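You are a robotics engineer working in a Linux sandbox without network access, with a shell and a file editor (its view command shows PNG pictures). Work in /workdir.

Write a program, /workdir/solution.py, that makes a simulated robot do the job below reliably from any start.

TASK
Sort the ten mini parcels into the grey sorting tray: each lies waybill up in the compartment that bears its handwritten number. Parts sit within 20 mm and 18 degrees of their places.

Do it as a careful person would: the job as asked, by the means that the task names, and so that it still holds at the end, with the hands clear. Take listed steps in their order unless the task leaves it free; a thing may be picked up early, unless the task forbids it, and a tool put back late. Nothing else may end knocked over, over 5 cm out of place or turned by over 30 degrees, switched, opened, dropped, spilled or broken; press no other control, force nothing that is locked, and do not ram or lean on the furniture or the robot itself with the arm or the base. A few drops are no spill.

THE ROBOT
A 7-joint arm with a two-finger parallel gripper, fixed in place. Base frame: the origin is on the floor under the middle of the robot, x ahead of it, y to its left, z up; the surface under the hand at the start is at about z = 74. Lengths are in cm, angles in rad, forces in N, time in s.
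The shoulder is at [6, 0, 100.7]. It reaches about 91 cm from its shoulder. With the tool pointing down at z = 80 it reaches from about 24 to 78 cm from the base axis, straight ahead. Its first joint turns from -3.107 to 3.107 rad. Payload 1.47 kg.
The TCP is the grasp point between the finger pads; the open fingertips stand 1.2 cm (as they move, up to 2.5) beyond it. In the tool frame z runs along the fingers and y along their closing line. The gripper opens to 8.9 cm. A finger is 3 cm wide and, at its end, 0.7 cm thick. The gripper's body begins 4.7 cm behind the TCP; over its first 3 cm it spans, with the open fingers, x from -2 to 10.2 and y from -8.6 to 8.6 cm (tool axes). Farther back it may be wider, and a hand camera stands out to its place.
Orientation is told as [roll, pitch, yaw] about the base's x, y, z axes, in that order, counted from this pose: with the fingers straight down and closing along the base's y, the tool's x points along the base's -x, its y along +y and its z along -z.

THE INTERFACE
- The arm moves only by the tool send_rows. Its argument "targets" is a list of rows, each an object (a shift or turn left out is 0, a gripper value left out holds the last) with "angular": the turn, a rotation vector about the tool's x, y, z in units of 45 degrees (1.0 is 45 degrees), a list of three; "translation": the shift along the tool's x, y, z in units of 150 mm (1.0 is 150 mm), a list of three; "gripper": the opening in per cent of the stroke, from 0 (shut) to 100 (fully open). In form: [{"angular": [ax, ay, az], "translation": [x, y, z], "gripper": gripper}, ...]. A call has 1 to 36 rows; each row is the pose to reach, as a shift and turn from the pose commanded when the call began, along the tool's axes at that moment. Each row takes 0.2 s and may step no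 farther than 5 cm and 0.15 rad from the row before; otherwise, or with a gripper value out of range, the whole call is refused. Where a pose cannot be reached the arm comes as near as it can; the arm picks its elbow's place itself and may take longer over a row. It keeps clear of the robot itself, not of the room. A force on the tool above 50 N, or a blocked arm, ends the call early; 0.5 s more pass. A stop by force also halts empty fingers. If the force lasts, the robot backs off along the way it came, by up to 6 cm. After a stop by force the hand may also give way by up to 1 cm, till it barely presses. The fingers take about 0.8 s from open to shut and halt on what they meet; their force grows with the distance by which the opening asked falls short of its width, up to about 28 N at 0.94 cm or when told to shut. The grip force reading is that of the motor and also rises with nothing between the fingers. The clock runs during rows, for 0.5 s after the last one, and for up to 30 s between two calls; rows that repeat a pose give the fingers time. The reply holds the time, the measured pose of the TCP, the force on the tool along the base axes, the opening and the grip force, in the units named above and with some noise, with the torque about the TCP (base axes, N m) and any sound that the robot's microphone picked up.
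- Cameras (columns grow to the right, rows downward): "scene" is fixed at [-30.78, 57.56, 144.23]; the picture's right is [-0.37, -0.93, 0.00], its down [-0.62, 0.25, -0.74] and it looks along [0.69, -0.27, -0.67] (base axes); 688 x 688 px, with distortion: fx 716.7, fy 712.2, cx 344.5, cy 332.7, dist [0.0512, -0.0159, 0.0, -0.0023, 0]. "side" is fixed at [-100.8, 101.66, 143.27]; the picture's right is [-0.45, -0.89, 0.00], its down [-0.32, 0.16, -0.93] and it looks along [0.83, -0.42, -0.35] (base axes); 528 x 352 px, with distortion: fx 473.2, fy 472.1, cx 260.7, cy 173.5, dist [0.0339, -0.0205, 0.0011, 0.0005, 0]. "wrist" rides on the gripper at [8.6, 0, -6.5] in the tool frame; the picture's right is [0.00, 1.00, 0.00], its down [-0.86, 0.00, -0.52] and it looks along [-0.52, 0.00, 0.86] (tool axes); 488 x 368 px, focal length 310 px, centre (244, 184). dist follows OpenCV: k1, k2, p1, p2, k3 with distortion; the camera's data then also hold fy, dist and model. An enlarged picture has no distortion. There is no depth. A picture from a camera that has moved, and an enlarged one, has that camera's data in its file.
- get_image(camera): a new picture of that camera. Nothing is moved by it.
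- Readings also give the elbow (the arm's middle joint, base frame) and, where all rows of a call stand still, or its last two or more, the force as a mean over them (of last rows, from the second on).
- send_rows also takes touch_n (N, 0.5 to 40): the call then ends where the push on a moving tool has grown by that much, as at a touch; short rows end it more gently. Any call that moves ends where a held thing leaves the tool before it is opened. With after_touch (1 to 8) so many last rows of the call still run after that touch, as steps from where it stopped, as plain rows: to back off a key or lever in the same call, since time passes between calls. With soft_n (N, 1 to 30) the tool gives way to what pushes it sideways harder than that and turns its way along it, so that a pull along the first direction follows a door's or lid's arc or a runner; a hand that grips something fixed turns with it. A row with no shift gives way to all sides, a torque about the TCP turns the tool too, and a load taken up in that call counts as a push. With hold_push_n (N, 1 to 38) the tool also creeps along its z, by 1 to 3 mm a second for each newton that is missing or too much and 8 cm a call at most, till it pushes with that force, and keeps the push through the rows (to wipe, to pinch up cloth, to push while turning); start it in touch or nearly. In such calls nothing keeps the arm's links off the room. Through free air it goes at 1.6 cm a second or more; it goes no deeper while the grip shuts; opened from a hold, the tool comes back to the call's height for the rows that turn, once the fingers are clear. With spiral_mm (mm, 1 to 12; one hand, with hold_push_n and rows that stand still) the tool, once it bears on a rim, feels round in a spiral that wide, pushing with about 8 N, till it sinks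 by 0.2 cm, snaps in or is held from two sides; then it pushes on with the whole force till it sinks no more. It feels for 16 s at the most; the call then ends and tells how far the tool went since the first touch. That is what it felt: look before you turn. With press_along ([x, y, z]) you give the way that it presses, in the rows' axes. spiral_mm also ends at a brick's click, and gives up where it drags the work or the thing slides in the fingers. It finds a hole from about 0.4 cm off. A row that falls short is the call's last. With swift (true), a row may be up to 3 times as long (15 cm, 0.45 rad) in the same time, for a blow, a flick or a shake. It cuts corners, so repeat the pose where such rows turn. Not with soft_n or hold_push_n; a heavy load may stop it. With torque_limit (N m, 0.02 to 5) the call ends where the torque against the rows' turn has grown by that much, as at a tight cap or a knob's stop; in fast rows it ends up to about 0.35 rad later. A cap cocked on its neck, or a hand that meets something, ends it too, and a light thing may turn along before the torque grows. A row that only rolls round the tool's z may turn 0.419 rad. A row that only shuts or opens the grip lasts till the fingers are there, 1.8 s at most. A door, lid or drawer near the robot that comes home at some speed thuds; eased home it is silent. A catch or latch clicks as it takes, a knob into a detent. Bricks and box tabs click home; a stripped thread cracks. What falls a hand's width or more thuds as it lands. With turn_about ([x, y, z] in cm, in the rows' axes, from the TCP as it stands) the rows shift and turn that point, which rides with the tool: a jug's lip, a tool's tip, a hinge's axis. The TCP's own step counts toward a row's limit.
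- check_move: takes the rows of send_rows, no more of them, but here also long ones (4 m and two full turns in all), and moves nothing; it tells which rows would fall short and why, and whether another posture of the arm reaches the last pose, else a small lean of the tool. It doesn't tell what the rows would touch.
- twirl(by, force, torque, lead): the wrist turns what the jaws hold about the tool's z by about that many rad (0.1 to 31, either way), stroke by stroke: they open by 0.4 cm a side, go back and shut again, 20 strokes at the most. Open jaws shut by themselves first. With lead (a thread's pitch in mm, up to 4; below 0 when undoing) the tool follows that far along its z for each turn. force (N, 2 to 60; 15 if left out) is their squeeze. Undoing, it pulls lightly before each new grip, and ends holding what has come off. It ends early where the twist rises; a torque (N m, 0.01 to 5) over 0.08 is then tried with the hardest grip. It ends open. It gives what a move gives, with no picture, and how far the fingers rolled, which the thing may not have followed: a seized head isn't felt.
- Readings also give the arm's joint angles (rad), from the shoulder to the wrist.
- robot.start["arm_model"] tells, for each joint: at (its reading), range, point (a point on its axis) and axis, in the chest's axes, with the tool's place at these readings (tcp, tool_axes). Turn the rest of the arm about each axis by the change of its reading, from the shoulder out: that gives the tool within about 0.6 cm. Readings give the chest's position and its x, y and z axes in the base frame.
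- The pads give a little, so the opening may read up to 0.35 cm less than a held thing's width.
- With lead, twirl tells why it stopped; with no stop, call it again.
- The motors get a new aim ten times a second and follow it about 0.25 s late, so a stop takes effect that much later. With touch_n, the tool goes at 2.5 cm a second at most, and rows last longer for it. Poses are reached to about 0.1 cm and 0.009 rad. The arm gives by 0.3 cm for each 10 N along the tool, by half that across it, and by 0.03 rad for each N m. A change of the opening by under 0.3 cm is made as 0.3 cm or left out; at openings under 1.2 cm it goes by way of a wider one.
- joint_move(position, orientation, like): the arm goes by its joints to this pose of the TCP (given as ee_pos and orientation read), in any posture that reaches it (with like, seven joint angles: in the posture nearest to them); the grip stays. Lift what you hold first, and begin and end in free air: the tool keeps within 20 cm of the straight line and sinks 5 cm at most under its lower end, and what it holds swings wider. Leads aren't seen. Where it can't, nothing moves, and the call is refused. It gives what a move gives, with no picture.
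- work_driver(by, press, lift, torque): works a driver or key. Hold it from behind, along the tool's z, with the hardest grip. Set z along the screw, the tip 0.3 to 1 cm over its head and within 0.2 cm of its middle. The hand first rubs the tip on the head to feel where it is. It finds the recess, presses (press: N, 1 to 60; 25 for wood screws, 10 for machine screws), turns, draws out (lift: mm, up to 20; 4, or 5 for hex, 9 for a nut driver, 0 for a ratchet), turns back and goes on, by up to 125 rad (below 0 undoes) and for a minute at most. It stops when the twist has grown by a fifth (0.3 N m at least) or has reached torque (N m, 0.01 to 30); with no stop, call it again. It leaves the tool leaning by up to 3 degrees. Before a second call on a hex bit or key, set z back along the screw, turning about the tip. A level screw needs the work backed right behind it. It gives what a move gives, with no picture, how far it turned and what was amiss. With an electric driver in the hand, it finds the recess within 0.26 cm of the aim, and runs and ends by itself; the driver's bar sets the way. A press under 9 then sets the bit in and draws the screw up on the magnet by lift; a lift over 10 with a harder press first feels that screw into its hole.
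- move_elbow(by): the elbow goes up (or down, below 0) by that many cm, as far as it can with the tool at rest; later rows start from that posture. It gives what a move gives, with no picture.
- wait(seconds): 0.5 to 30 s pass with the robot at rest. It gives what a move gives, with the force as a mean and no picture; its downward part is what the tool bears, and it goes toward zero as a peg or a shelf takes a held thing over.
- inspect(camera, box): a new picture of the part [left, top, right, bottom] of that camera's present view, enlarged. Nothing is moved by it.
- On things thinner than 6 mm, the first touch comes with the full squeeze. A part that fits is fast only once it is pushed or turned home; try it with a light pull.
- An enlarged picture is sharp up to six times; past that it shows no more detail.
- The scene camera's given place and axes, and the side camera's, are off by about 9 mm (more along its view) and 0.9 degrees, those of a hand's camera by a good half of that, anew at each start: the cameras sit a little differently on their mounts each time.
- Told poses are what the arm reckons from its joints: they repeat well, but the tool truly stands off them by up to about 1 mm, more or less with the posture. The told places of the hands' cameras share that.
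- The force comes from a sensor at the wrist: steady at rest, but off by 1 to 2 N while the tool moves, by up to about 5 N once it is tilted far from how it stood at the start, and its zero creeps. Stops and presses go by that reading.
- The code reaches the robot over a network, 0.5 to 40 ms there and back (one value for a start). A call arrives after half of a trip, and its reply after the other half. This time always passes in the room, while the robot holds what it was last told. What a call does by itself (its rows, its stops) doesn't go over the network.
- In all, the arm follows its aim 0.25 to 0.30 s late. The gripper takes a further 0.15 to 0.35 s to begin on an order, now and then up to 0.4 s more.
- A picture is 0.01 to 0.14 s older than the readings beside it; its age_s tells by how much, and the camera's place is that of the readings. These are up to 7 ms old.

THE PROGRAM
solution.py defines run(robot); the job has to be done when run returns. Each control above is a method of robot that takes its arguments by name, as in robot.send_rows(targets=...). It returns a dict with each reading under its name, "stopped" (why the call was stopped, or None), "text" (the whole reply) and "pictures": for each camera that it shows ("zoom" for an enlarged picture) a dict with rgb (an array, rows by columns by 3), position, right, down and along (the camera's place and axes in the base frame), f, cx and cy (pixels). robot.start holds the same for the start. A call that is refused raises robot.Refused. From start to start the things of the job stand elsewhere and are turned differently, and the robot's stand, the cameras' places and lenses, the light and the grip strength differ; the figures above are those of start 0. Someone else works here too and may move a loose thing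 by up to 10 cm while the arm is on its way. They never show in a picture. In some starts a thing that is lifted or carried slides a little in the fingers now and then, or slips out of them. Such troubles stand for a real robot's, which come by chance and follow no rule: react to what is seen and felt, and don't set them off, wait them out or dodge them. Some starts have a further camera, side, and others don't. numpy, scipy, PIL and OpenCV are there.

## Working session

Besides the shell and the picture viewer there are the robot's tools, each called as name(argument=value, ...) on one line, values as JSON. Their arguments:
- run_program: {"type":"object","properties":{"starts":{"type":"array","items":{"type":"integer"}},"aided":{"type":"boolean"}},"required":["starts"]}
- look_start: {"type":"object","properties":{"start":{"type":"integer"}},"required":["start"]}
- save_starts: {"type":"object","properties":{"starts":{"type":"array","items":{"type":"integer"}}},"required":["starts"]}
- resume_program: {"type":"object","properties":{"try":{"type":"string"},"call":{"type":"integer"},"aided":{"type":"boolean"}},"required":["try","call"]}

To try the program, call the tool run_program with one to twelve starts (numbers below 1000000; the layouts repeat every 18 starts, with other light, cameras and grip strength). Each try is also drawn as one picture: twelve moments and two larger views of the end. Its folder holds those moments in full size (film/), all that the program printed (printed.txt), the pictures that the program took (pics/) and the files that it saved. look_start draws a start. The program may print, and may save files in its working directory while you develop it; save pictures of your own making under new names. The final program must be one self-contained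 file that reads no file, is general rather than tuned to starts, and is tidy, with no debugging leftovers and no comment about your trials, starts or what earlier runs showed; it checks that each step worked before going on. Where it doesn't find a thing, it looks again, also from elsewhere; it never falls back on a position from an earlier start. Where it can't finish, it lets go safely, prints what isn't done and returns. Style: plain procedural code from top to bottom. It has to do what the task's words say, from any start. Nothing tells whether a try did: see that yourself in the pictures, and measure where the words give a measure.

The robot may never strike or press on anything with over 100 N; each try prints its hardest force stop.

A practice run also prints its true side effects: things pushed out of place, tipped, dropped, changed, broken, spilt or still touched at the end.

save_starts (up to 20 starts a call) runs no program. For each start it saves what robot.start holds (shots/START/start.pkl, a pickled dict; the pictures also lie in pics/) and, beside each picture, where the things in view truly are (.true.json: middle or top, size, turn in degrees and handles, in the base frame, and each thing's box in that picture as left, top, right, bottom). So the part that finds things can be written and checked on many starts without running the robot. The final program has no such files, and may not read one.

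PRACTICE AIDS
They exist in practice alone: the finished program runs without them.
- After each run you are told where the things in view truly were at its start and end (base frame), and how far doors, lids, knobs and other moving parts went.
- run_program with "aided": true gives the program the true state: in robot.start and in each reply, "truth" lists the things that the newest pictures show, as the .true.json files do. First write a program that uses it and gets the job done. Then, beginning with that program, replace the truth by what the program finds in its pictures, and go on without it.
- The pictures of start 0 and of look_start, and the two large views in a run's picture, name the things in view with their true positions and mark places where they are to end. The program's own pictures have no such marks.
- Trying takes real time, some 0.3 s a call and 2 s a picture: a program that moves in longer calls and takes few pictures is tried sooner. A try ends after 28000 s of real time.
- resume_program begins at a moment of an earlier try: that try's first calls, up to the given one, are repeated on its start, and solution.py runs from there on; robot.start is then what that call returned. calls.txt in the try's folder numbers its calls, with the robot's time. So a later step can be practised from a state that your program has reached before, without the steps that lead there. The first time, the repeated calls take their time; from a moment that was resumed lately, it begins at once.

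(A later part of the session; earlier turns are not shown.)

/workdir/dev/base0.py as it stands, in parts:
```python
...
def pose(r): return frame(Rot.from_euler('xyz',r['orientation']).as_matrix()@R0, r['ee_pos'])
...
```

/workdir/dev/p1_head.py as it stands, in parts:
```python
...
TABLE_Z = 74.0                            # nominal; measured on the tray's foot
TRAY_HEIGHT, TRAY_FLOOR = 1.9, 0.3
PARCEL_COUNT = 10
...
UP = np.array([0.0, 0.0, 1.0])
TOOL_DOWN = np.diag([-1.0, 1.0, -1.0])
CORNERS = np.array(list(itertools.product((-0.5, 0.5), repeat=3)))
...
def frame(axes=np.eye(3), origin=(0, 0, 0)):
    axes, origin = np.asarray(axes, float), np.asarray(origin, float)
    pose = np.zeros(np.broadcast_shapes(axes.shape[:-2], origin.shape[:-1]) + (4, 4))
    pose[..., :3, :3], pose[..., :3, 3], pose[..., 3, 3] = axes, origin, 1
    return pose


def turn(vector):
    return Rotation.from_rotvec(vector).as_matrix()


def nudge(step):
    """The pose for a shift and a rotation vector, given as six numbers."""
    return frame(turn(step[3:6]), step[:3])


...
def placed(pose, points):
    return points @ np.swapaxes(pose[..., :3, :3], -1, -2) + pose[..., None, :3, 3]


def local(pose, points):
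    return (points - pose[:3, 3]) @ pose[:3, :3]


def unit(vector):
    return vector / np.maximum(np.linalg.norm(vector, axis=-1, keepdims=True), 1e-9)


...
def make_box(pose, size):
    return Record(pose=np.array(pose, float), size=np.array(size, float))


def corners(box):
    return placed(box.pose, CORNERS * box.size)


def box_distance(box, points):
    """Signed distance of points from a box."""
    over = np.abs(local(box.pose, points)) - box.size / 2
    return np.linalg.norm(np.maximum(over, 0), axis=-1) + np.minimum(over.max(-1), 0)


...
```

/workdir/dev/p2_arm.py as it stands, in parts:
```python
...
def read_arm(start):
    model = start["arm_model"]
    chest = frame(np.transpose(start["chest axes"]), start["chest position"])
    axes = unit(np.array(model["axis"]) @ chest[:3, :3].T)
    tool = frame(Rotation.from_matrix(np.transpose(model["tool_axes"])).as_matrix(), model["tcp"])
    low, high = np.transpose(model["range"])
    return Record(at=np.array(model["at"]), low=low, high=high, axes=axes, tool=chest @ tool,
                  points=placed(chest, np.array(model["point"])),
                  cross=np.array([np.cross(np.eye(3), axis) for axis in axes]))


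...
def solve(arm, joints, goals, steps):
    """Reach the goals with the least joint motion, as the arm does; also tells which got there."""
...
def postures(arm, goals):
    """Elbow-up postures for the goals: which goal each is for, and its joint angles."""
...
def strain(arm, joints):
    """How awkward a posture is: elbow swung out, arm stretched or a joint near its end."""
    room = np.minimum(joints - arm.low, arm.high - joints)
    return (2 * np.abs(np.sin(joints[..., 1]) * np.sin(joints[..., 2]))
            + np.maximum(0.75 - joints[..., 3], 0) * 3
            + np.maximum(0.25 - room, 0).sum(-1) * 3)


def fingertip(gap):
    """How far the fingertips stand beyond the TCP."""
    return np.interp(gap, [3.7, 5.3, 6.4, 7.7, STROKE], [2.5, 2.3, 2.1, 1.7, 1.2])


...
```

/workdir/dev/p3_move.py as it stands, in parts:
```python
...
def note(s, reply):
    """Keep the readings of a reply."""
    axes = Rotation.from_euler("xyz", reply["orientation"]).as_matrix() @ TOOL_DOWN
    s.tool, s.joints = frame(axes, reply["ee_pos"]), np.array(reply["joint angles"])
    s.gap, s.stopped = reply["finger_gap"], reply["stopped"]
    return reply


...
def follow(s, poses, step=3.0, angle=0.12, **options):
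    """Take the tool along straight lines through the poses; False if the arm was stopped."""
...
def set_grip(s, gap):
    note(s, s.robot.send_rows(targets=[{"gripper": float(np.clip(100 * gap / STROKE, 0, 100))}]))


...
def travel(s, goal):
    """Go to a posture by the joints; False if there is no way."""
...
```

View /workdir/viz/a.png

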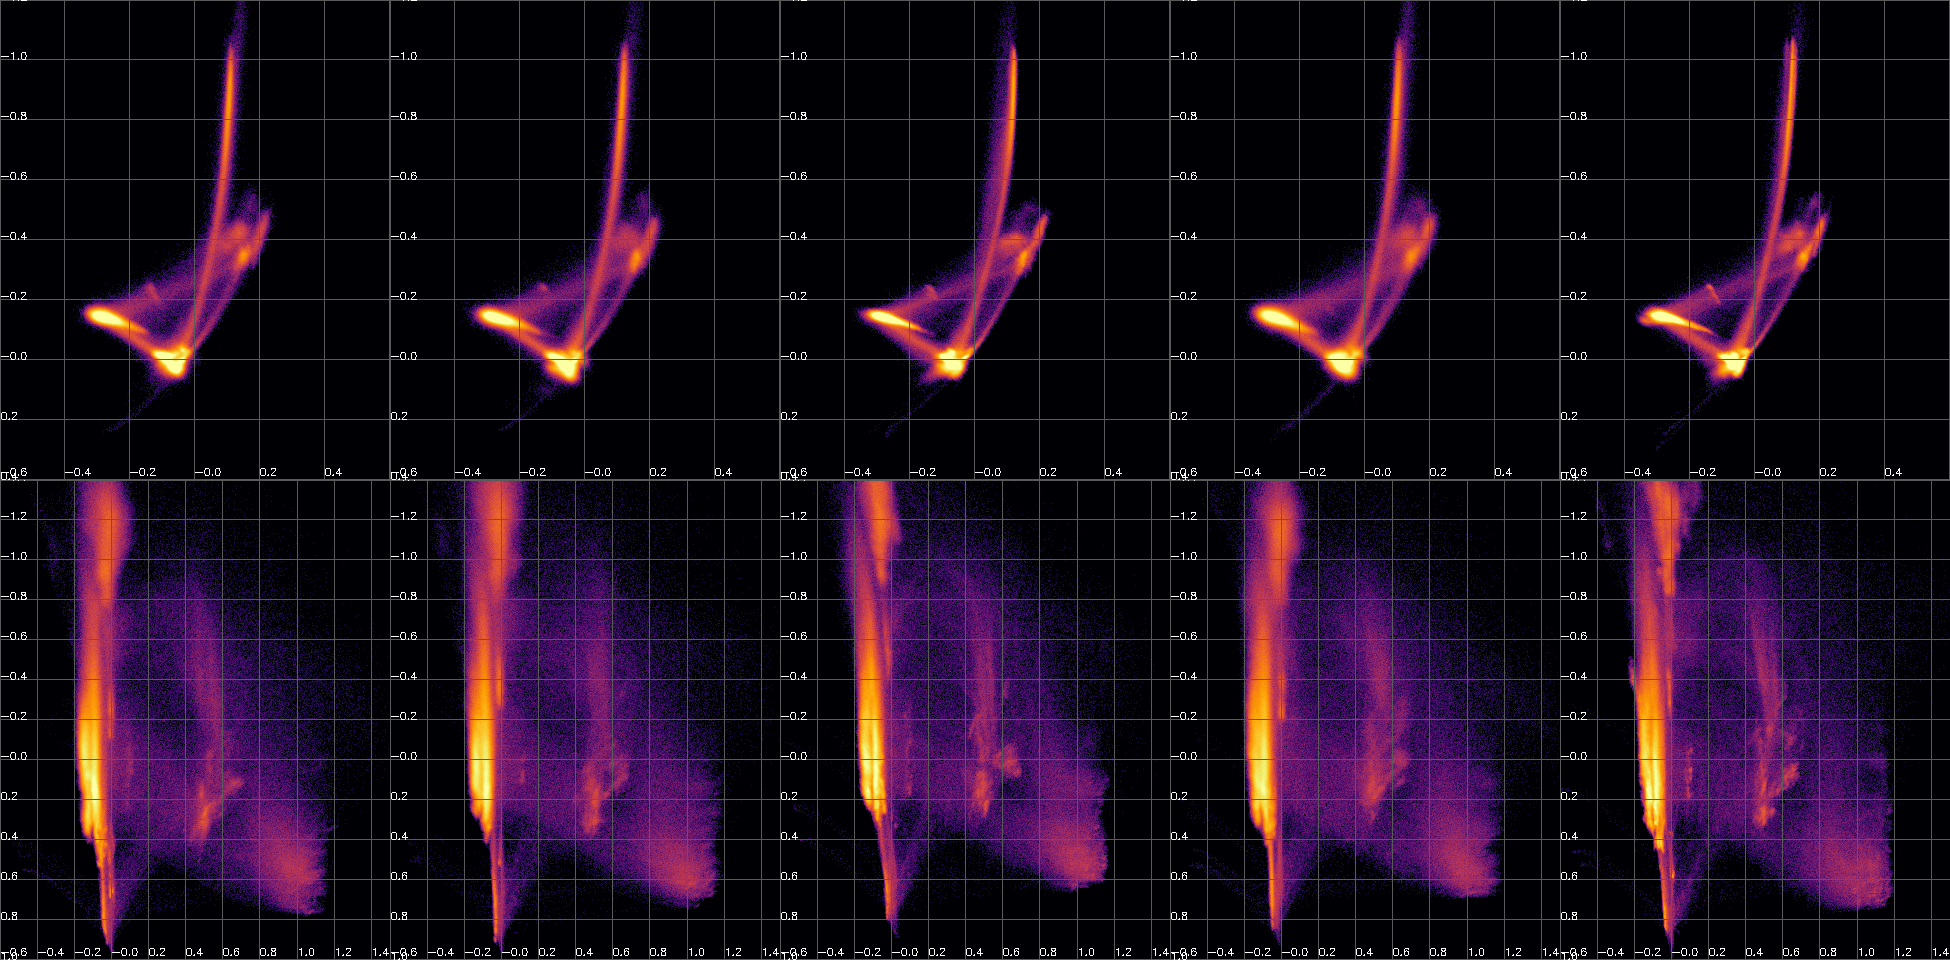

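```bash
cd /workdir; cat > dev/p4_see.py <<'EOF'
# ---------------------------------------------------------------- pictures

def camera_pose(picture):
    axes = np.transpose([picture["right"], picture["down"], picture["along"]])
    return frame(Rotation.from_matrix(axes).as_matrix(), picture["position"])


def chroma(rgb):
    """Logarithms of red over green, of blue over green, and of green."""
    red, green, blue = cv2.split(np.log(cv2.GaussianBlur(rgb.astype(np.float32), (0, 0), 0.8) + 4))
    return red - green, blue - green, green


def colour_cast(picture):
    """A camera's cast and brightness, from the green of the table; None if that isn't in view."""
    red, blue, light = chroma(picture["rgb"])
    table = (red + blue < -0.28) & (red < -0.12)
    if table.mean() < 0.02:
        return None
    return np.median([red[table], blue[table], light[table]], axis=1) - [-0.27, -0.14, 0]


def grown(mask, pixels):
    """The mask grown by so many pixels, or shrunk if they are below zero."""
    disc = cv2.getStructuringElement(cv2.MORPH_ELLIPSE, (2 * int(abs(pixels)) + 1,) * 2)
    return (cv2.dilate if pixels > 0 else cv2.erode)(mask.astype(np.uint8), disc) > 0


def make_view(picture, cast):
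    """A picture with its camera and its pixels sorted by colour."""
    red, blue, light = (layer - shift for layer, shift in zip(chroma(picture["rgb"]), cast))
    view = Record(pose=camera_pose(picture), rgb=picture["rgb"], dist=picture.get("dist"),
                  f=np.array([picture["f"], picture.get("fy", picture["f"])]),
                  centre=np.array([picture["cx"], picture["cy"]]) - 0.5)
    view.green = (red + blue < -0.24) & (red < -0.12) & (light > -1.3)
    view.yellow = (blue < -0.68) & (light > -0.6)
    view.warm = (red - blue > 0.22) & ~view.green
    view.card = view.warm & (red > 0) & ~grown(view.yellow, 3 + picture["f"] / 300)
    view.grey = (red + blue > -0.16) & ~view.warm
    view.white = view.grey & (light > 0.42)
    view.hidden = np.zeros(light.shape, bool)
    return view


def project(view, points):
    """Pixel places of points."""
    seen = local(view.pose, points)
    flat = seen[..., :2] / np.maximum(seen[..., 2:], 0.5)
    if view.dist is not None:
        square = np.minimum((flat ** 2).sum(-1, keepdims=True), 1)
        flat = flat * (1 + view.dist[0] * square + view.dist[1] * square ** 2)
    return flat * view.f + view.centre


def sample(image, pixels, outside=0):
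    """Values of an image at a sheet of pixel places."""
    return cv2.remap(image.astype(np.float32), pixels.astype(np.float32), None, cv2.INTER_LINEAR,
                     borderValue=(outside,) * 3)


def silhouette(view, box, margin=0.0):
    """The pixels that a box covers, grown by a margin."""
    spots = placed(box.pose, np.vstack([CORNERS * [k, 1, 1] for k in np.linspace(0.1, 1, 6)])
                   * (box.size + 2 * margin))
    spots = spots[local(view.pose, spots)[:, 2] > 0.5]
    mask = np.zeros(view.hidden.shape, np.uint8)
    if len(spots) > 2:
        hull = cv2.convexHull(np.round(project(view, spots) * 8).astype(np.int32))
        cv2.fillConvexPoly(mask, hull, 1, shift=3)
    return mask > 0


def wrist_view(s, picture):
    """A view of the hand's camera, with the fingers masked."""
    view = make_view(picture, s.cast)
    view.pose = view.pose @ s.correction
    view.tool = view.pose @ np.linalg.inv(s.mount)
    for side in (-1, 1):
        middle = [0, side * (s.gap / 2 + 0.8), fingertip(s.gap) - 2.6]
        view.hidden |= silhouette(view, make_box(view.tool @ frame(origin=middle), [3.3, 1.6, 5.2]),
                                  s.finger_margin)
    return view


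def tray_marks(s, view):
    """+1 where a pixel shows the tray, -1 where it shows the table, else 0."""
    parcel = grown(ndimage.binary_fill_holes(grown(view.card, 1)), 2) & ~grown(view.yellow, 6)
    tray = ~view.green & silhouette(view, s.table, -0.4)
    return (tray.astype(np.float32) - view.green) * ~(parcel | view.hidden)


def parcel_marks(s, view):
    """+1 where a pixel shows a parcel, -1 where it shows something else, else 0."""
    bare = silhouette(view, s.table, -0.6) & ~silhouette(view, s.tray, 0.6)
    whites, _ = ndimage.label(view.white)
    beside_card = np.bincount(whites[grown(view.card, 3)], minlength=whites.max() + 1) > 20
    parcel = view.card | (view.white & beside_card[whites])
    parcel = ndimage.binary_fill_holes(grown(grown(parcel, 2), -2)) & ~view.green
    parcel |= bare & (view.grey | view.warm)
    parcel = grown(grown(parcel & ~view.hidden, -1), 1)
    other = ~parcel & ~view.hidden & (view.green | ~bare)
    return parcel.astype(np.float32) - other


# ---------------------------------------------------------------- finding boxes in pictures

def ray_hits(poses, sizes, eyes, rays):
    """How far along each ray each box is met (boxes by rays); infinite where it is missed."""
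    near, far = -np.inf, np.inf
    for axis in range(3):
        way = poses[:, :3, axis].astype(np.float32)
        start = (way * poses[:, :3, 3]).sum(1, keepdims=True).astype(np.float32) - way @ eyes.T
        speed = 1 / (way @ rays.T + 1e-9)
        middle, half = start * speed, np.abs(speed) * (sizes[:, axis, None] / 2).astype(np.float32)
        near, far = np.maximum(near, middle - half), np.minimum(far, middle + half)
    return np.where((near < far) & (far > 0), near, np.inf)


def outline(view, box, screens):
    """Points along a box's outline in a view that no screen hides, as shares of the box's size,
    and the outward direction at each in the picture."""
    eye = local(box.pose, view.pose[:3, 3])
    shares, ways = [], []
    for axis, (a, b) in enumerate([(1, 2), (0, 2), (0, 1)]):
        for side_a, side_b in itertools.product((-1, 1), repeat=2):
            if (side_a * eye[a] > box.size[a] / 2) != (side_b * eye[b] > box.size[b] / 2):
                edge = np.zeros((int(min(2 * box.size[axis], 40)), 3))
                edge[:, axis] = np.linspace(-0.42, 0.42, len(edge))
                edge[:, a], edge[:, b] = side_a / 2, side_b / 2
                shares.append(edge)
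                ways += [box.pose[:3, axis]] * len(edge)
    shares = np.vstack(shares)
    points = placed(box.pose, shares * box.size)
    pixels = project(view, points)
    along = project(view, points + 0.1 * np.array(ways)) - pixels
    normals = unit(along[:, ::-1] * [1, -1])
    normals *= np.sign((normals * (pixels - project(view, box.pose[:3, 3]))).sum(1))[:, None]
    keep = ((pixels > 3) & (pixels < np.array(view.hidden.shape[::-1]) - 4)).all(1)
    keep &= (local(view.pose, points)[:, 2] > 2) & (sample(view.hidden, pixels[None])[0] == 0)
    if screens:
        hits = ray_hits(np.array([b.pose for b in screens]), np.array([b.size for b in screens]),
                        view.pose[None, :3, 3], points - view.pose[:3, 3])
        keep &= hits.min(0) > 0.99
    return shares[keep], normals[keep]


def match_outline(view, marks, box, screens, reach):
    """Pair the outline's points with the nearest border in the marks, within reach."""
    shares, normals = outline(view, box, screens)
    if not len(shares):
        return Record(shares=shares, normals=normals, pixels=normals, scale=np.zeros(0), tried=0)
    points = placed(box.pose, shares * box.size)
    pixels, scale = project(view, points), view.f[0] / local(view.pose, points)[:, 2]
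    band = int(np.clip(0.3 * np.median(scale), 3, 10))
    span = int(reach * np.median(scale)) + 2
    steps = np.arange(-span - band - 1, span + band + 2)
    profile = sample(marks, pixels[:, None] + steps[:, None] * normals[:, None])
    sums = np.cumsum(profile, 1)
    at = np.arange(band + 1, len(steps) - band - 1)
    inside = (sums[:, at - 1] - sums[:, at - band - 1]) / band
    outside = (sums[:, at + band] - sums[:, at]) / band
    valid = (inside > 0.55) & (outside < -0.55)
    best = np.argmax(valid * 9 + inside - outside - 0.6 * np.abs(steps[at]) / span, 1)
    rows = np.arange(len(best))
    fine = np.clip((inside + outside)[rows, best] * band / 2 + profile[rows, at[best]] / 2, -1, 1)
    pixels = pixels + (steps[at[best]] + fine)[:, None] * normals
    found = valid[rows, best]
    return Record(shares=shares[found], normals=normals[found], pixels=pixels[found],
                  scale=scale[found], tried=len(found))


def fit_box(box, views, marks, spread, screens=(), floor=None, axes=np.eye(3), reach=1.2):
    """Fit a box to its outlines in the views.

    spread: how far its shift and turn (along the given axes) and its size may change, and, with
    six more numbers, the camera on its mount. With floor, the box rests at that height."""
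    spread, anchor = np.array(spread, float), frame(axes, box.pose[:3, 3])
    state = np.zeros(len(spread))

    def changed(state):
        lens = nudge(state[9:]) if len(state) > 9 else np.eye(4)
        moved = make_box(anchor @ nudge(state) @ np.linalg.inv(anchor) @ box.pose,
                         box.size + state[6:9])
        return moved, [Record(**{**vars(view), "pose": view.pose @ lens}) for view in views], lens

    def misses(state):
        moved, seen, _ = changed(state)
        gaps = [((project(view, placed(moved.pose, pair.shares * moved.size)) - pair.pixels)
                 * pair.normals).sum(1) / pair.scale for view, pair in zip(seen, pairs)]
        rest = 0 if floor is None else moved.pose[2, 3] - np.abs(moved.pose[2, :3]) @ moved.size / 2 - floor
        return np.concatenate(gaps + [[rest]])

    for span in np.geomspace(reach, 0.3, 6):
        moved, seen, _ = changed(state)
        pairs = [match_outline(view, mark, moved, screens, span) for view, mark in zip(seen, marks)]
        slope = np.transpose([misses(state + 1e-4 * e) - misses(state) for e in np.eye(len(state))]) / 1e-4
        for _ in range(3):
            miss = misses(state)
            weight = 1 / (1 + (miss / (0.35 * span)) ** 2) / 0.25 ** 2
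            weight[-1] = 1 / 0.01 ** 2
            state -= np.linalg.solve((slope.T * weight) @ slope + np.diag(spread ** -2),
                                     slope.T @ (weight * miss) + state / spread ** 2)
    moved, _, lens = changed(state)
    good = int((np.abs(misses(state)[:-1]) < 0.2).sum())
    return Record(box=moved, lens=lens, good=good, share=good / max(sum(p.tried for p in pairs), 1))


def weighted_rays(views, marks, spot, radius, pitch):
    """Rays through a grid of pixels round a spot in each view, and the mark that each meets."""
    eyes, rays, weights = [], [], []
    line = np.arange(-radius, radius + pitch / 2, pitch)
    grid = np.stack(np.meshgrid(line, line), -1)
    grid = grid[np.linalg.norm(grid, axis=-1) <= radius]
    for view, mark in zip(views, marks):
        ahead = spot - view.pose[:3, 3]
        across = unit(np.cross(ahead, view.pose[:3, 1]))
        points = spot + grid @ np.array([across, np.cross(unit(ahead), across)])
        weight = sample(mark, project(view, points)[None])[0]
        used = np.abs(weight) > 0.5
        rays.append(points[used] - view.pose[:3, 3])
        eyes.append(np.tile(view.pose[:3, 3], (used.sum(), 1)))
        weights.append(weight[used])
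    return [np.concatenate(part).astype(np.float32) for part in (eyes, rays, weights)]


def search_box(rays, build, first, spread, rounds=14, count=120):
    """The box that covers the most marked rays, by a narrowing random search.

    build turns rows of numbers into poses, sizes and penalties; first holds the rows to try first."""
    rng = np.random.default_rng(0)
    eyes, ways, weights = rays
    rows, kept, kept_scores = first, first[:0], np.zeros(0)
    for k in range(rounds):
        poses, sizes, penalty = build(rows)
        scores = np.isfinite(ray_hits(poses, sizes, eyes, ways)) @ weights - penalty
        rows, scores = np.vstack([kept, rows]), np.r_[kept_scores, scores]
        order = np.argsort(-scores)[:max(3, 16 - k)]
        kept, kept_scores = rows[order], scores[order]
        noise = rng.normal(0, 0.87 ** k, (count, len(spread))) * (rng.random((count, len(spread))) < 0.6)
        rows = kept[rng.integers(len(kept), size=count)] + noise * spread
    poses, sizes, _ = build(kept[:1])
    return make_box(poses[0], sizes[0]), kept_scores[0]


def table_grid(s, height, pitch=0.5):
    """A sheet of points over the table top."""
    x, y = (np.arange(-side / 2, side / 2, pitch) for side in s.table.size[:2])
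    z = [s.table.size[2] / 2 + height]
    return placed(s.table.pose, np.stack(np.meshgrid(x, y, z, indexing="ij"), -1)[:, :, 0])


def table_top(s):
    return s.table.pose[2, 3] + s.table.size[2] / 2


EOF
cat > dev/p5_find.py <<'EOF'
# ---------------------------------------------------------------- table and tray

def table_from(s, points):
    """The table as the rectangle round points of its top, with its y away from the robot."""
    middle, (length, depth), angle = cv2.minAreaRect(points[:, :2].astype(np.float32))
    angle = np.radians(angle) + (length < depth) * np.pi / 2
    if turn(angle * UP)[:2, 1] @ (middle - s.arm.points[0, :2]) < 0:
        angle += np.pi
    return make_box(frame(turn(angle * UP), [*middle, TABLE_Z - 1.2]),
                    [max(length, depth), min(length, depth), 2.4])


def find_table(s, pictures):
    """The table, roughly, from the green in the fixed cameras' pictures."""
    line = np.arange(-120, 120, 0.5)
    points = np.stack(np.meshgrid(line, line, [TABLE_Z], indexing="ij"), -1)[:, :, 0]
    green = np.zeros(points.shape[:2], bool)
    for picture in pictures:
        cast = colour_cast(picture)
        if cast is not None:
            view = make_view(picture, cast)
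            ahead = local(view.pose, points)[..., 2] > 10
            green |= grown(grown(ahead & (sample(view.green, project(view, points)) > 0.5), -2), 2)
    patches, _ = ndimage.label(green)
    areas = np.bincount(patches[green], minlength=1) / 4
    if areas.max() < 400:
        return None
    return table_from(s, points[areas[patches] > 0.1 * areas.max()])


def refit_table(s, views):
    marks = [(view.green.astype(np.float32) - view.grey) * ~(view.hidden | silhouette(view, s.tray, 1))
             for view in views]
    spread = [2, 2, 1e-3, 1e-4, 1e-4, 0.05, 3, 3, 1e-3]
    s.table = fit_box(s.table, views, marks, spread, floor=s.floor - s.table.size[2], reach=3).box


def find_tray(s, views):
    """The tray, from the yellow of its labels and its outline on the table; None if not seen."""
    points = table_grid(s, TRAY_FLOOR)
    votes = np.array([sample(view.yellow * 2.0 - 1, project(view, points))
                      * (1 - sample(view.hidden, project(view, points))) for view in views])
    labels = points[grown(votes.sum(0) > 0.5, -1)][:, :2]
    if len(labels) < 100:
        return None
    middle, sides, angle = cv2.minAreaRect(labels.astype(np.float32))
    angle = np.radians(angle) + (sides[0] < sides[1]) * np.pi / 2
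    box = make_box(frame(turn(angle * UP), [*middle, s.floor + TRAY_HEIGHT / 2]),
                   [max(sides) + 2, max(sides) * 0.7, TRAY_HEIGHT])
    marks = [tray_marks(s, view) for view in views]
    return fit_box(box, views, marks, [2, 2, 1e-3, 1e-4, 1e-4, 0.1, 2, 3, 1e-3], reach=3).box


def calibrate(s, views):
    """Find how the hand's camera truly sits, and with it the tray and the table's height."""
    marks = [tray_marks(s, view) for view in views]
    spread = [1, 1, 0.3, 1e-4, 1e-4, 0.05, 1, 1, 0.02] + [0.6] * 3 + [0.012] * 3
    fit = fit_box(s.tray, views, marks, spread, reach=1.5)
    s.tray, s.correction, s.mount = fit.box, s.correction @ fit.lens, s.mount @ fit.lens
    s.floor = corners(s.tray)[:, 2].min()
    for view in views:
        view.pose = view.pose @ fit.lens
    return fit


# ---------------------------------------------------------------- parcels

SMALLEST, LARGEST = np.array([8.2, 4.5, 3.0]), np.array([11.2, 6.0, 5.1])


def make_parcel(box):
    """A parcel with its axes sorted by size; which side bears the waybill is not known yet."""
    order = np.argsort(-box.size)
    axes = box.pose[:3, order]
    axes[:, 2] = np.cross(axes[:, 0], axes[:, 1])
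    return Record(pose=frame(axes, box.pose[:3, 3]), size=box.size[order], waybill=False,
                  number=None, studied=False, failures=0)


def unexplained(views, marks, boxes):
    """The marks without the parcel pixels that the boxes account for."""
    left = []
    for view, mark in zip(views, marks):
        covered = np.zeros(mark.shape, bool)
        for box in boxes:
            covered |= silhouette(view, box, 0.3)
        left.append(mark * ~covered)
    return left


def strongest_spot(s, views, marks):
    """Where the marks most agree on a parcel, or None."""
    best, spot = 0.9, None
    for height in (2.0, 4.5, 7.0):
        points = table_grid(s, height)
        votes = np.array([sample(mark, project(view, points)) for view, mark in zip(views, marks)])
        score = np.minimum(np.maximum(votes, 0).sum(0), 3) * (votes.min(0) > -0.5)
        score = ndimage.gaussian_filter(score, 3) - 0.05 * height
        if score.max() > best:
            best, spot = score.max(), points[np.unravel_index(score.argmax(), score.shape)]
    return spot


def search_parcel(s, views, marks, spot):
    """The parcel that best explains the marks round a spot: resting on the table or, if that is
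    clearly better, lying anyhow."""
    rays = weighted_rays(views, marks, spot, 9, 0.75)
    worth = np.maximum(rays[2], 0).sum()
    rests = Rotation.from_euler("xy", [[0, 0], [90, 0], [0, 90]], degrees=True).as_matrix()
    others = [box for box in s.parcels if np.linalg.norm(box.pose[:3, 3] - spot) < 16]
    probes = np.array(list(itertools.product((-0.4, -0.2, 0, 0.2, 0.4), (-0.35, 0.35), (-0.35, 0.35))))

    def build(rows):
        sizes = np.clip(rows[:, 4:7], SMALLEST, LARGEST)
        axes = turn(rows[:, 2:3] * UP) @ turn(rows[:, 7:10] * [1, 1, 0]) @ rests[rows[:, 3].astype(int)]
        height = (np.abs(axes[:, 2]) * sizes).sum(1) / 2 + s.floor + np.abs(rows[:, 9])
        poses = frame(axes, np.c_[rows[:, :2], height])
        inner = placed(poses, probes * sizes[:, None])
        overlap = sum((box_distance(box, inner) < 0).mean(1) for box in others)
        return poses, sizes, overlap * worth

    rng = np.random.default_rng(1)
    first = np.zeros((400, 10))
    first[:, :2], first[:, 2] = spot[:2] + rng.normal(0, 1.3, (400, 2)), rng.uniform(0, np.pi, 400)
    first[:, 3], first[:, 4:7] = np.arange(400) % 3, (SMALLEST + LARGEST) / 2
    spread = np.array([0.8, 0.8, 0.15, 0, 0.6, 0.4, 0.5, 0, 0, 0])
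    box, score = search_box(rays, build, first, spread)
    crowded = any(box_distance(other, corners(box)).min() < 1.0 for other in others + [s.tray])
    if crowded:
        first = np.tile(first, (3, 1))
        first[:, 7:] = rng.normal(0, [0.3, 0.25, 1.8], (len(first), 3))
        spread[7:] = 0.15, 0.12, 0.6
        loose, loose_score = search_box(rays, build, first, spread, 20, 200)
        if loose_score > score + 0.03 * worth:
            return loose, loose_score / max(worth, 1)
    return box, score / max(worth, 1)


def on_table(s, box):
    """Whether a box lies squarely on the table top."""
    return (np.abs(box.pose[2, :3]).max() > 0.995 and corners(box)[:, 2].min() < s.floor + 0.5
            and box_distance(s.tray, box.pose[:3, 3]) > 1.5)


def tray_walls(s):
    length, depth, height = s.tray.size
    walls = [([x * (length - 0.3), 0, 0], [0.3, depth, height]) for x in np.linspace(-0.5, 0.5, 6)]
    walls += [([0, y * (depth - 0.3), 0], [length, 0.3, height]) for y in (-0.5, 0, 0.5)]
    return [make_box(s.tray.pose @ frame(origin=middle), size) for middle, size in walls]


def refit_parcel(s, parcel, views, marks, sizing, reach=1.2):
    """Fit a parcel anew; sizing is how far its size may change."""
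    screens = [box for box in s.parcels if box is not parcel] + tray_walls(s)
    if on_table(s, parcel):
        spread, floor = [2, 2, 1, 1e-3, 1e-3, 0.3], s.floor
    else:
        spread, floor = [1, 1, 0.6, 0.12, 0.1, 0.2], None
    return fit_box(parcel, views, marks, spread + [sizing] * 3, screens, floor, reach=reach)


def find_parcels(s, views, marks):
    """Add the parcels that the views show and that are not known yet."""
    tried = []
    while len(s.parcels) < PARCEL_COUNT and len(tried) < 4:
        left = unexplained(views, marks, s.parcels + tried)
        spot = strongest_spot(s, views, left)
        if spot is None:
            return
        box, _ = search_parcel(s, views, left, spot)
        fit = refit_parcel(s, box, views, marks, 0.5, 0.8)
        if fit.good > 25 and fit.share > 0.3:
            s.parcels.append(make_parcel(fit.box))
        else:
            tried.append(make_box(frame(origin=spot), [4, 4, 4]))


EOF
cat > viz/t4.py <<'EOF'
import pickle, sys, time, json
exec(''.join(open(f'dev/{n}.py').read() for n in ('p1_head','p2_arm','p4_see','p5_find')))
np.set_printoptions(precision=2,suppress=True,linewidth=150)
def draw(view,boxes,marks=None):
    im=view.rgb[...,::-1].copy()
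    if marks is not None:
        im[marks==0]=im[marks==0]//2+np.array([90,0,0],'u1'); e=(marks>0)&~grown(marks>0,-1); im[e]=(0,255,255)
    for b in boxes:
        p=project(view,corners(b))
        for i in range(8):
            for k in (1,2,4):
                if not i&k: cv2.line(im,tuple((p[i]*8).astype(int)),tuple((p[i|k]*8).astype(int)),(0,0,255),1,cv2.LINE_AA,3)
    return im
rows=[]
for n in map(int,sys.argv[1:]):
    tp,ts,st,out=pickle.load(open(f'runs/006_start{n}/data.pkl','rb'))
    t=time.time()
    s=Record(arm=read_arm(st),tray=None,parcels=[],correction=np.eye(4),finger_margin=0.7,floor=74.,gap=8.9)
    tool=frame(Rotation.from_euler("xyz", st["orientation"]).as_matrix() @ TOOL_DOWN,st['ee_pos'])
    s.mount=np.linalg.inv(tool)@camera_pose(st['pictures']['wrist'])
    s.table=find_table(s,[st['pictures']['scene']]); s.cast=np.median([colour_cast(o[3]) for o in out],0)
    views=[wrist_view(s,o[3]) for o in out]
    s.tray=find_tray(s,views)
    for k in range(2):
        fit=calibrate(s,views)
    print(n,'cal',fit.good,round(fit.share,2),s.correction[:3,3],np.degrees(Rotation.from_matrix(s.correction[:3,:3]).as_rotvec()),'tray',s.tray.pose[:3,3],s.tray.size,np.degrees(np.arctan2(*s.tray.pose[1::-1,0])).round(1))
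    refit_table(s,views); print(' table',s.table.pose[:3,3],s.table.size,time.time()-t)
    marks=[parcel_marks(s,v) for v in views]
    find_parcels(s,views,marks); print(' parcels',len(s.parcels),time.time()-t)
    truth=json.load(open('shots/14/pics/000_scene.true.json'))['things'][1:]
    for p in sorted(s.parcels,key=lambda p:p.size[0]):
        if n==14:
            tr=min(truth,key=lambda x:np.linalg.norm(p.pose[:3,3]-x['centre'])); print('  ',p.pose[:3,3]-tr['centre'],p.size-np.array(tr['size'])[[1,0,2]],((np.degrees(np.arctan2(*p.pose[1::-1,0]))-tr['yaw'])%180-90).round(1))
    print('  ',*[p.size.round(1) for p in sorted(s.parcels,key=lambda p:p.size[0])])
    rows.append(np.hstack([draw(views[i],s.parcels+[s.tray,s.table],marks[i]) for i in (1,2,4,6)]))
cv2.imwrite('viz/a.png',np.vstack(rows[-2:]))
EOF
python3 viz/t4.py 0 1 2 12 6 14
```

```text
0 cal 895 0.92 [ 0.06  0.09 -0.32] [0.66 0.27 0.12] tray [47.71 26.87 74.95] [36.27 24.08  1.88] 136.6
 table [48.38 24.31 72.8 ] [106.98  39.9    2.4 ] 0.6779022216796875
 parcels 10 2.4031178951263428
   [8.3 4.9 3.9] [8.5 5.2 4.7] [8.7 4.8 3.3] [9.1 5.2 3.1] [9.3 5.1 3.6] [9.3 4.9 4.5] [9.6 5.  3.6] [10.   5.2  3.7] [10.1  4.9  4.5] [10.2  4.8  4.2]
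1 cal 949 0.92 [ 0.11 -0.01 -0.07] [-0.07  0.03 -0.31] tray [33.72 33.68 74.96] [36.22 24.05  1.89] 139.9
 table [35.11 33.68 72.8 ] [101.86  39.79   2.4 ] 0.6772246360778809
 parcels 10 2.234593391418457
   [8.3 4.9 4. ] [8.4 5.1 4.7] [8.7 4.9 3.4] [9.  5.  3.2] [9.1 4.9 3.6] [9.2 5.  4.5] [9.6 5.  3.6] [9.9 5.2 3.7] [10.2  5.   4.1] [10.3  5.   4. ]
2 cal 661 0.77 [ 0.55 -0.15 -0.03] [ 0.06 -0.05 -0.  ] tray [44.15  9.4  75.04] [33.78 24.03  1.89] 3.3
 table [44.91  1.48 72.8 ] [101.83  39.83   2.4 ] 0.6332581043243408
 parcels 9 2.0304880142211914
   [8.5 4.9 3.8] [8.5 5.2 4.7] [9.1 5.2 3. ] [9.3 4.9 4.3] [9.5 4.8 3.6] [9.9 5.2 3.7] [10.2  4.8  4.5] [10.8  4.9  3.1] [10.8  6.1  5.3]
12 cal 917 0.94 [ 0.16 -0.54 -0.38] [-0.02 -0.35  0.11] tray [ 47.48 -10.37  75.01] [36.28 24.05  1.89] 91.0
 table [ 43.25 -10.65  72.8 ] [101.97  39.9    2.4 ] 0.6682031154632568
 parcels 10 2.2006211280822754
   [8.4 4.6 4. ] [8.5 5.3 4.3] [8.9 4.3 3.5] [9.  5.  3.4] [9.4 5.  4.3] [9.5 5.  3.5] [9.5 4.8 3.6] [9.9 5.2 3.7] [10.3  5.   4.2] [10.4  5.3  3.1]
6 cal 943 0.96 [ 0.07 -0.39  0.56] [-0.41 -0.85 -0.31] tray [51.42  3.6  74.96] [36.23 23.97  1.89] 96.5
 table [46.49  1.63 72.8 ] [101.97  39.86   2.4 ] 0.6065986156463623
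 parcels 10 1.990931510925293
   [8.3 4.8 4.1] [8.5 5.2 4.5] [8.6 4.8 3.3] [8.9 4.7 3.8] [9.1 5.  4.5] [9.5 5.  3.5] [9.8 5.3 3.7] [10.1  4.9  4.2] [10.4  5.1  3.1] [11.6  4.5  4.3]Traceback (most recent call last):
  File "/workdir/viz/t4.py", line 25, in <module>
    fit=calibrate(s,views)
  File "<string>", line 537, in calibrate
  File "<string>", line 401, in fit_box
AttributeError: 'NoneType' object has no attribute 'pose'
```

```bash
cd /workdir; sed -i 's/labels = points\[grown(votes.sum(0) > 0.5, -1)\]\[:, :2\]/labels = points[grown(grown(votes.sum(0) > 0.5, 2), -3)][:, :2]/; s/votes = np.array(\[sample(view.yellow \* 2.0 - 1, project(view, points))/votes = np.array([sample(view.yellow * 3.0 - 1, project(view, points))/' dev/p5_find.py; python3 viz/t4.py 2 14
```

```text
2 cal 644 0.77 [ 0.53 -0.15 -0.03] [ 0.06 -0.02  0.01] tray [45.22  9.46 75.03] [35.91 24.03  1.89] 3.3
 table [44.92  1.49 72.8 ] [101.84  39.82   2.4 ] 0.6673035621643066
 parcels 9 1.9416544437408447
   [8.5 4.9 3.8] [8.5 5.2 4.7] [8.7 4.9 3.3] [9.  5.2 2.9] [9.2 4.9 4.3] [9.6 4.7 3.7] [9.9 5.2 3.7] [10.2  4.8  4.3] [10.2  4.9  4.2]
14 cal 854 0.92 [0.23 0.04 1.63] [-0.1   0.98  0.18] tray [45.27 40.72 75.04] [36.23 24.06  1.89] 132.4
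 table [42.52 37.27 72.8 ] [102.27  40.     2.4 ] 0.6328082084655762
 parcels 9 1.7582602500915527
   [-0.04  0.18 -0.01] [-0.44 -0.28 -0.2 ] -0.5
   [ 0.16  0.1  -0.07] [-0.33 -0.25 -0.33] -1.4
   [-0.11 -0.   -0.03] [-0.47 -0.15 -0.36] 1.1
   [ 0.05  0.22 -0.01] [-0.48 -0.46 -0.22] -1.3
   [ 0.29  0.13 -0.08] [-0.54 -0.35 -0.46] -11.4
   [-0.02  0.02 -0.12] [-0.17 -0.25 -0.43] -0.2
   [-0.05  0.13 -0.1 ] [-0.37 -0.38 -0.39] -0.5
   [ 0.04 -0.1  -0.02] [-0.26 -0.19 -0.23] -1.2
   [-0.12  0.15 -0.07] [-0.32 -0.34 -0.33] 0.7
   [8.3 4.8 4. ] [8.6 5.2 4.5] [8.6 4.7 3.2] [9.2 4.8 4.4] [9.6 4.6 3.5] [9.7 5.2 3.4] [9.9 5.1 3.6] [10.2  5.   4.2] [10.4  5.3  3.1]
```

View /workdir/viz/a.png

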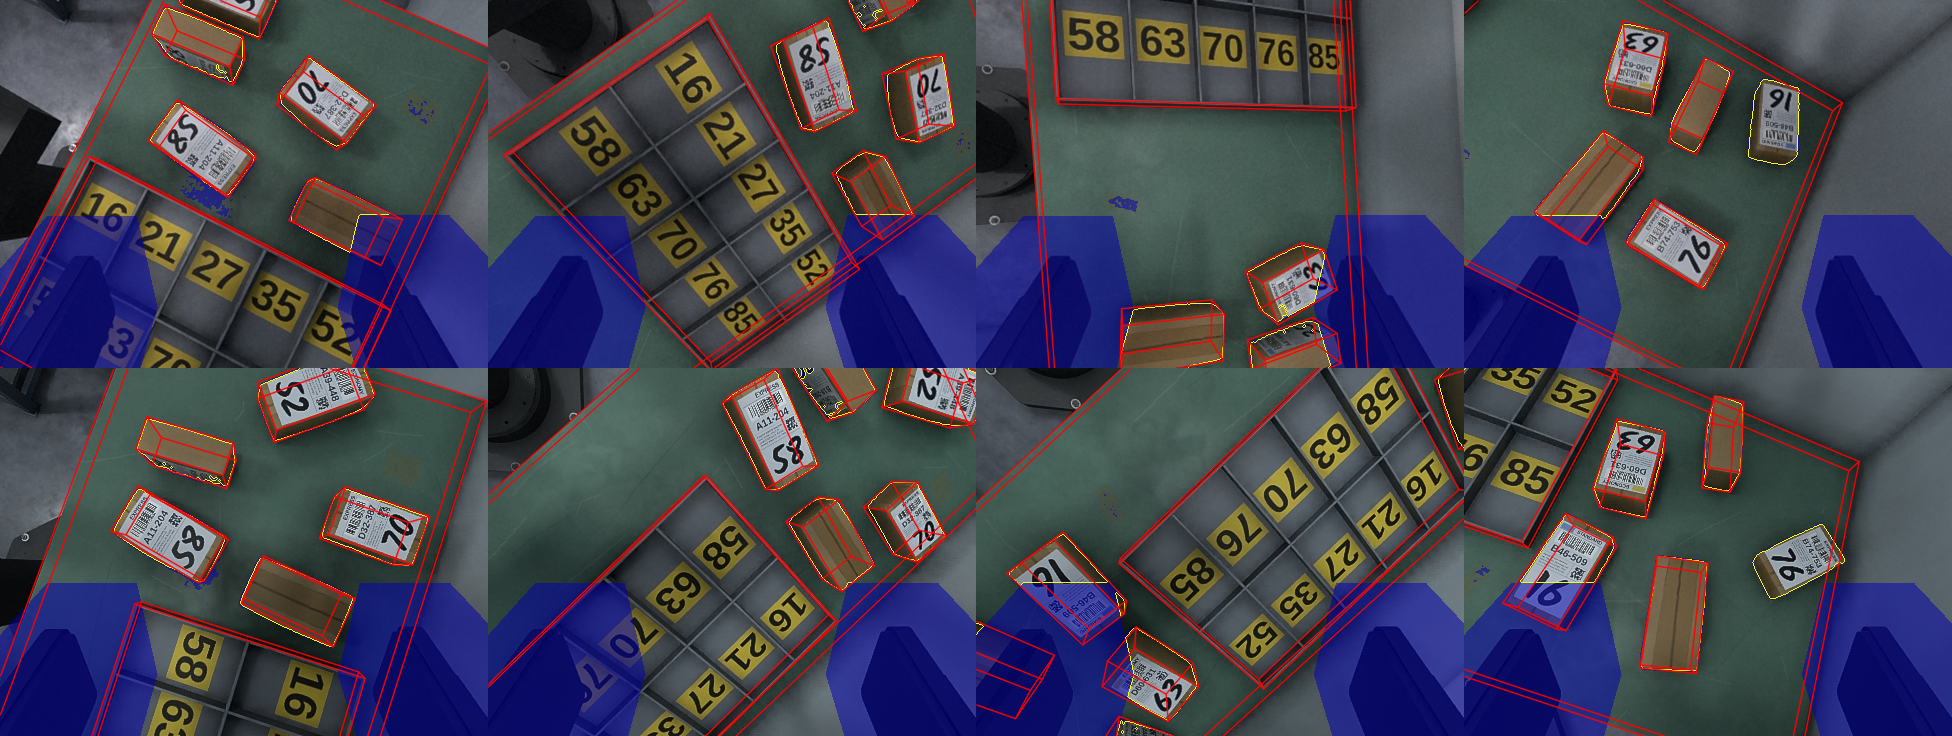

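```bash
cd /workdir; cat > dev/probe.py <<'EOF'
def run(robot):
    s=Record(robot=robot,arm=read_arm(robot.start),tray=None,parcels=[],wall_margin=0.0)
    note(s,robot.start)
    if s.tool[0,3]>40: c,ang=[44.92,1.49],None
    import math
    tabs={2:([44.92,1.49],-86.7+0*1),14:([42.52,37.27],-49.8)}
    n=2 if s.tool[0,3]>40 else 14
    ang=np.radians(ANG[n]); s.table=make_box(frame(turn(ang*UP),[*tabs[n][0],72.8]),[102,40,2.4])
    TB=s.table.pose@frame(origin=[0,0,1.2])
    def probe(name,R,p,d,gap,far=9):
        set_grip(s,gap)
        G=TB@frame(R,p); w,j=postures(s.arm,G[None])
        if not len(j): print(name,'unreachable'); return
        k=np.argmin(strain(s.arm,j))
        if not travel(s,j[k]): print(name,'no way'); return
        follow(s,[TB@frame(R,np.array(p)+far*np.array(d))],step=0.25,touch_n=4)
        f=robot.wait(seconds=0.5); st=s.stopped; note(s,f)
        print(name,local(TB,s.tool[:3,3]).round(2),f['mean force'],st)
        follow(s,[G])
    Z=lambda a: turn(np.radians(a)*UP)
    # tool x toward -y (camera away from wall): yaw 90
    probe('tip back',Z(90)@turn([0,-0.7,0])@TOOL_DOWN,[0,13,14],[0,1,0],0,12)
    probe('link 5.3',Z(0)@TOOL_DOWN,[0,8,12],[0,1,0],5.3,12)
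    probe('box',Z(80)@TOOL_DOWN,[0,10,12],[0,1,0],5.3,12)
    probe('camera',Z(-90)@TOOL_DOWN,[0,5,12],[0,1,0],5.3,12)
    probe('tip right',Z(180)@turn([0,0.7,0])@TOOL_DOWN,[44,-10,14],[1,0,0],0,14)
EOF
python3 - <<'EOF'
import pickle,sys
sys.argv=['x']
src=open('/workdir/viz/t4.py').read().replace("' table',s.table.pose[:3,3]","' table',np.degrees(np.arctan2(*s.table.pose[1::-1,0])),s.table.pose[:3,3]")
sys.argv=['x','2','14']
exec(src.split("    marks=[parcel")[0])
EOF
```

```text
2 cal 644 0.77 [ 0.53 -0.15 -0.03] [ 0.06 -0.02  0.01] tray [45.22  9.46 75.03] [35.91 24.03  1.89] 3.3
 table -86.03383582450566 [44.92  1.49 72.8 ] [101.84  39.82   2.4 ] 0.6611392498016357
14 cal 854 0.92 [0.23 0.04 1.63] [-0.1   0.98  0.18] tray [45.27 40.72 75.04] [36.23 24.06  1.89] 132.4
 table -49.18443730364194 [42.52 37.27 72.8 ] [102.27  40.     2.4 ] 0.6477832794189453
```

```bash
cd /workdir; (cat dev/p1_head.py dev/p2_arm.py dev/p3_move.py; echo "ANG={2:-86.03,14:-49.18}"; cat dev/probe.py) | sed "s/probe('tip right',Z(180)@turn(\[0,0.7,0\])/probe('tip right',Z(0)@turn([0,-0.7,0])/" > solution.py
```

```text
(no output)
```

run_program(starts=[2,14], aided=true)

```text
start 2: the program ran to its end; ended at 52 s after 25 calls; force stops 0; side effects: none; picture: runs/007_start2/film.png
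truly, at the start (base frame, cm): 
truly, at the end (base frame, cm): 
tip back [ 0.03 17.51 14.02] [0.0, 0.11, 0.05] stopped in row 20: the force on the tool changed by as much as was asked; the commanded pose now lies on the row's line, as far along as the tool got
link 5.3 [1.000e-02 1.261e+01 1.203e+01] [-1.0, 0.25, 0.36] stopped in row 21: the force on the tool changed by as much as was asked; the commanded pose now lies on the row's line, as far along as the tool got
box [1.000e-02 1.434e+01 1.200e+01] [-0.97, 0.08, -0.01] stopped in row 20: the force on the tool changed by as much as was asked; the commanded pose now lies on the row's line, as far along as the tool got
camera [-0.    9.19 11.95] [0.0, 0.09, -0.29] stopped in row 19: the force on the tool changed by as much as was asked; the commanded pose now lies on the row's line, as far along as the tool got
tip right [48.73 -9.99 13.97] [-0.12, 0.37, -0.27] stopped in row 21: the force on the tool changed by as much as was asked; the commanded pose now lies on the row's line, as far along as the tool got

start 14: the program ran to its end; ended at 52 s after 25 calls; force stops 0; side effects: none; picture: runs/007_start14/film.png
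truly, at the start (base frame, cm): sorting tray middle [45.3, 40.6, 74.9], turned -48.0 degrees; mini parcel middle [20.1, 52.6, 76.0], turned 120.0 degrees; mini parcel middle [14.0, 58.4, 76.5], turned 131.0 degrees; mini parcel middle [31.7, 60.0, 76.3], turned -54.0 degrees; mini parcel middle [29.6, 70.2, 76.1], turned 130.0 degrees; mini parcel middle [14.9, 72.5, 75.7], turned -11.0 degrees; mini parcel middle [51.0, 14.6, 75.9], turned -55.0 degrees; mini parcel middle [58.2, 5.9, 76.2], turned 145.0 degrees; mini parcel middle [61.5, 21.7, 76.4], turned 140.0 degrees; mini parcel middle [72.5, 20.3, 76.5], turned 157.0 degrees; mini parcel middle [73.0, 4.2, 75.7], turned -93.0 degrees
truly, at the end (base frame, cm): sorting tray middle [45.3, 40.6, 74.9], turned -48.0 degrees; mini parcel middle [20.1, 52.6, 76.0], turned 120.0 degrees; mini parcel middle [14.0, 58.4, 76.5], turned 131.0 degrees; mini parcel middle [31.7, 60.0, 76.3], turned -54.0 degrees; mini parcel middle [29.6, 70.2, 76.1], turned 130.0 degrees; mini parcel middle [14.9, 72.5, 75.7], turned -11.0 degrees; mini parcel middle [51.0, 14.6, 75.9], turned -55.0 degrees; mini parcel middle [58.2, 5.9, 76.2], turned 145.0 degrees; mini parcel middle [61.5, 21.7, 76.4], turned 140.0 degrees; mini parcel middle [72.5, 20.3, 76.5], turned 157.0 degrees; mini parcel middle [73.0, 4.2, 75.7], turned -93.0 degrees
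tip back [-1.000e-02  1.734e+01  1.400e+01] [1.44, -1.0, 0.25] stopped in row 20: the force on the tool changed by as much as was asked; the commanded pose now lies on the row's line, as far along as the tool got
link 5.3 [ 0.02 12.39 12.01] [-0.53, -0.63, 0.13] stopped in row 20: the force on the tool changed by as much as was asked; the commanded pose now lies on the row's line, as far along as the tool got
box [-1.000e-02  1.417e+01  1.202e+01] [-0.42, -0.33, -0.4] stopped in row 19: the force on the tool changed by as much as was asked; the commanded pose now lies on the row's line, as far along as the tool got
camera [-0.02  9.04 12.01] [-0.13, -0.08, -0.19] stopped in row 18: the force on the tool changed by as much as was asked; the commanded pose now lies on the row's line, as far along as the tool got
tip right [ 48.64 -10.02  14.03] [-0.26, 0.47, -0.49] stopped in row 21: the force on the tool changed by as much as was asked; the commanded pose now lies on the row's line, as far along as the tool got
```

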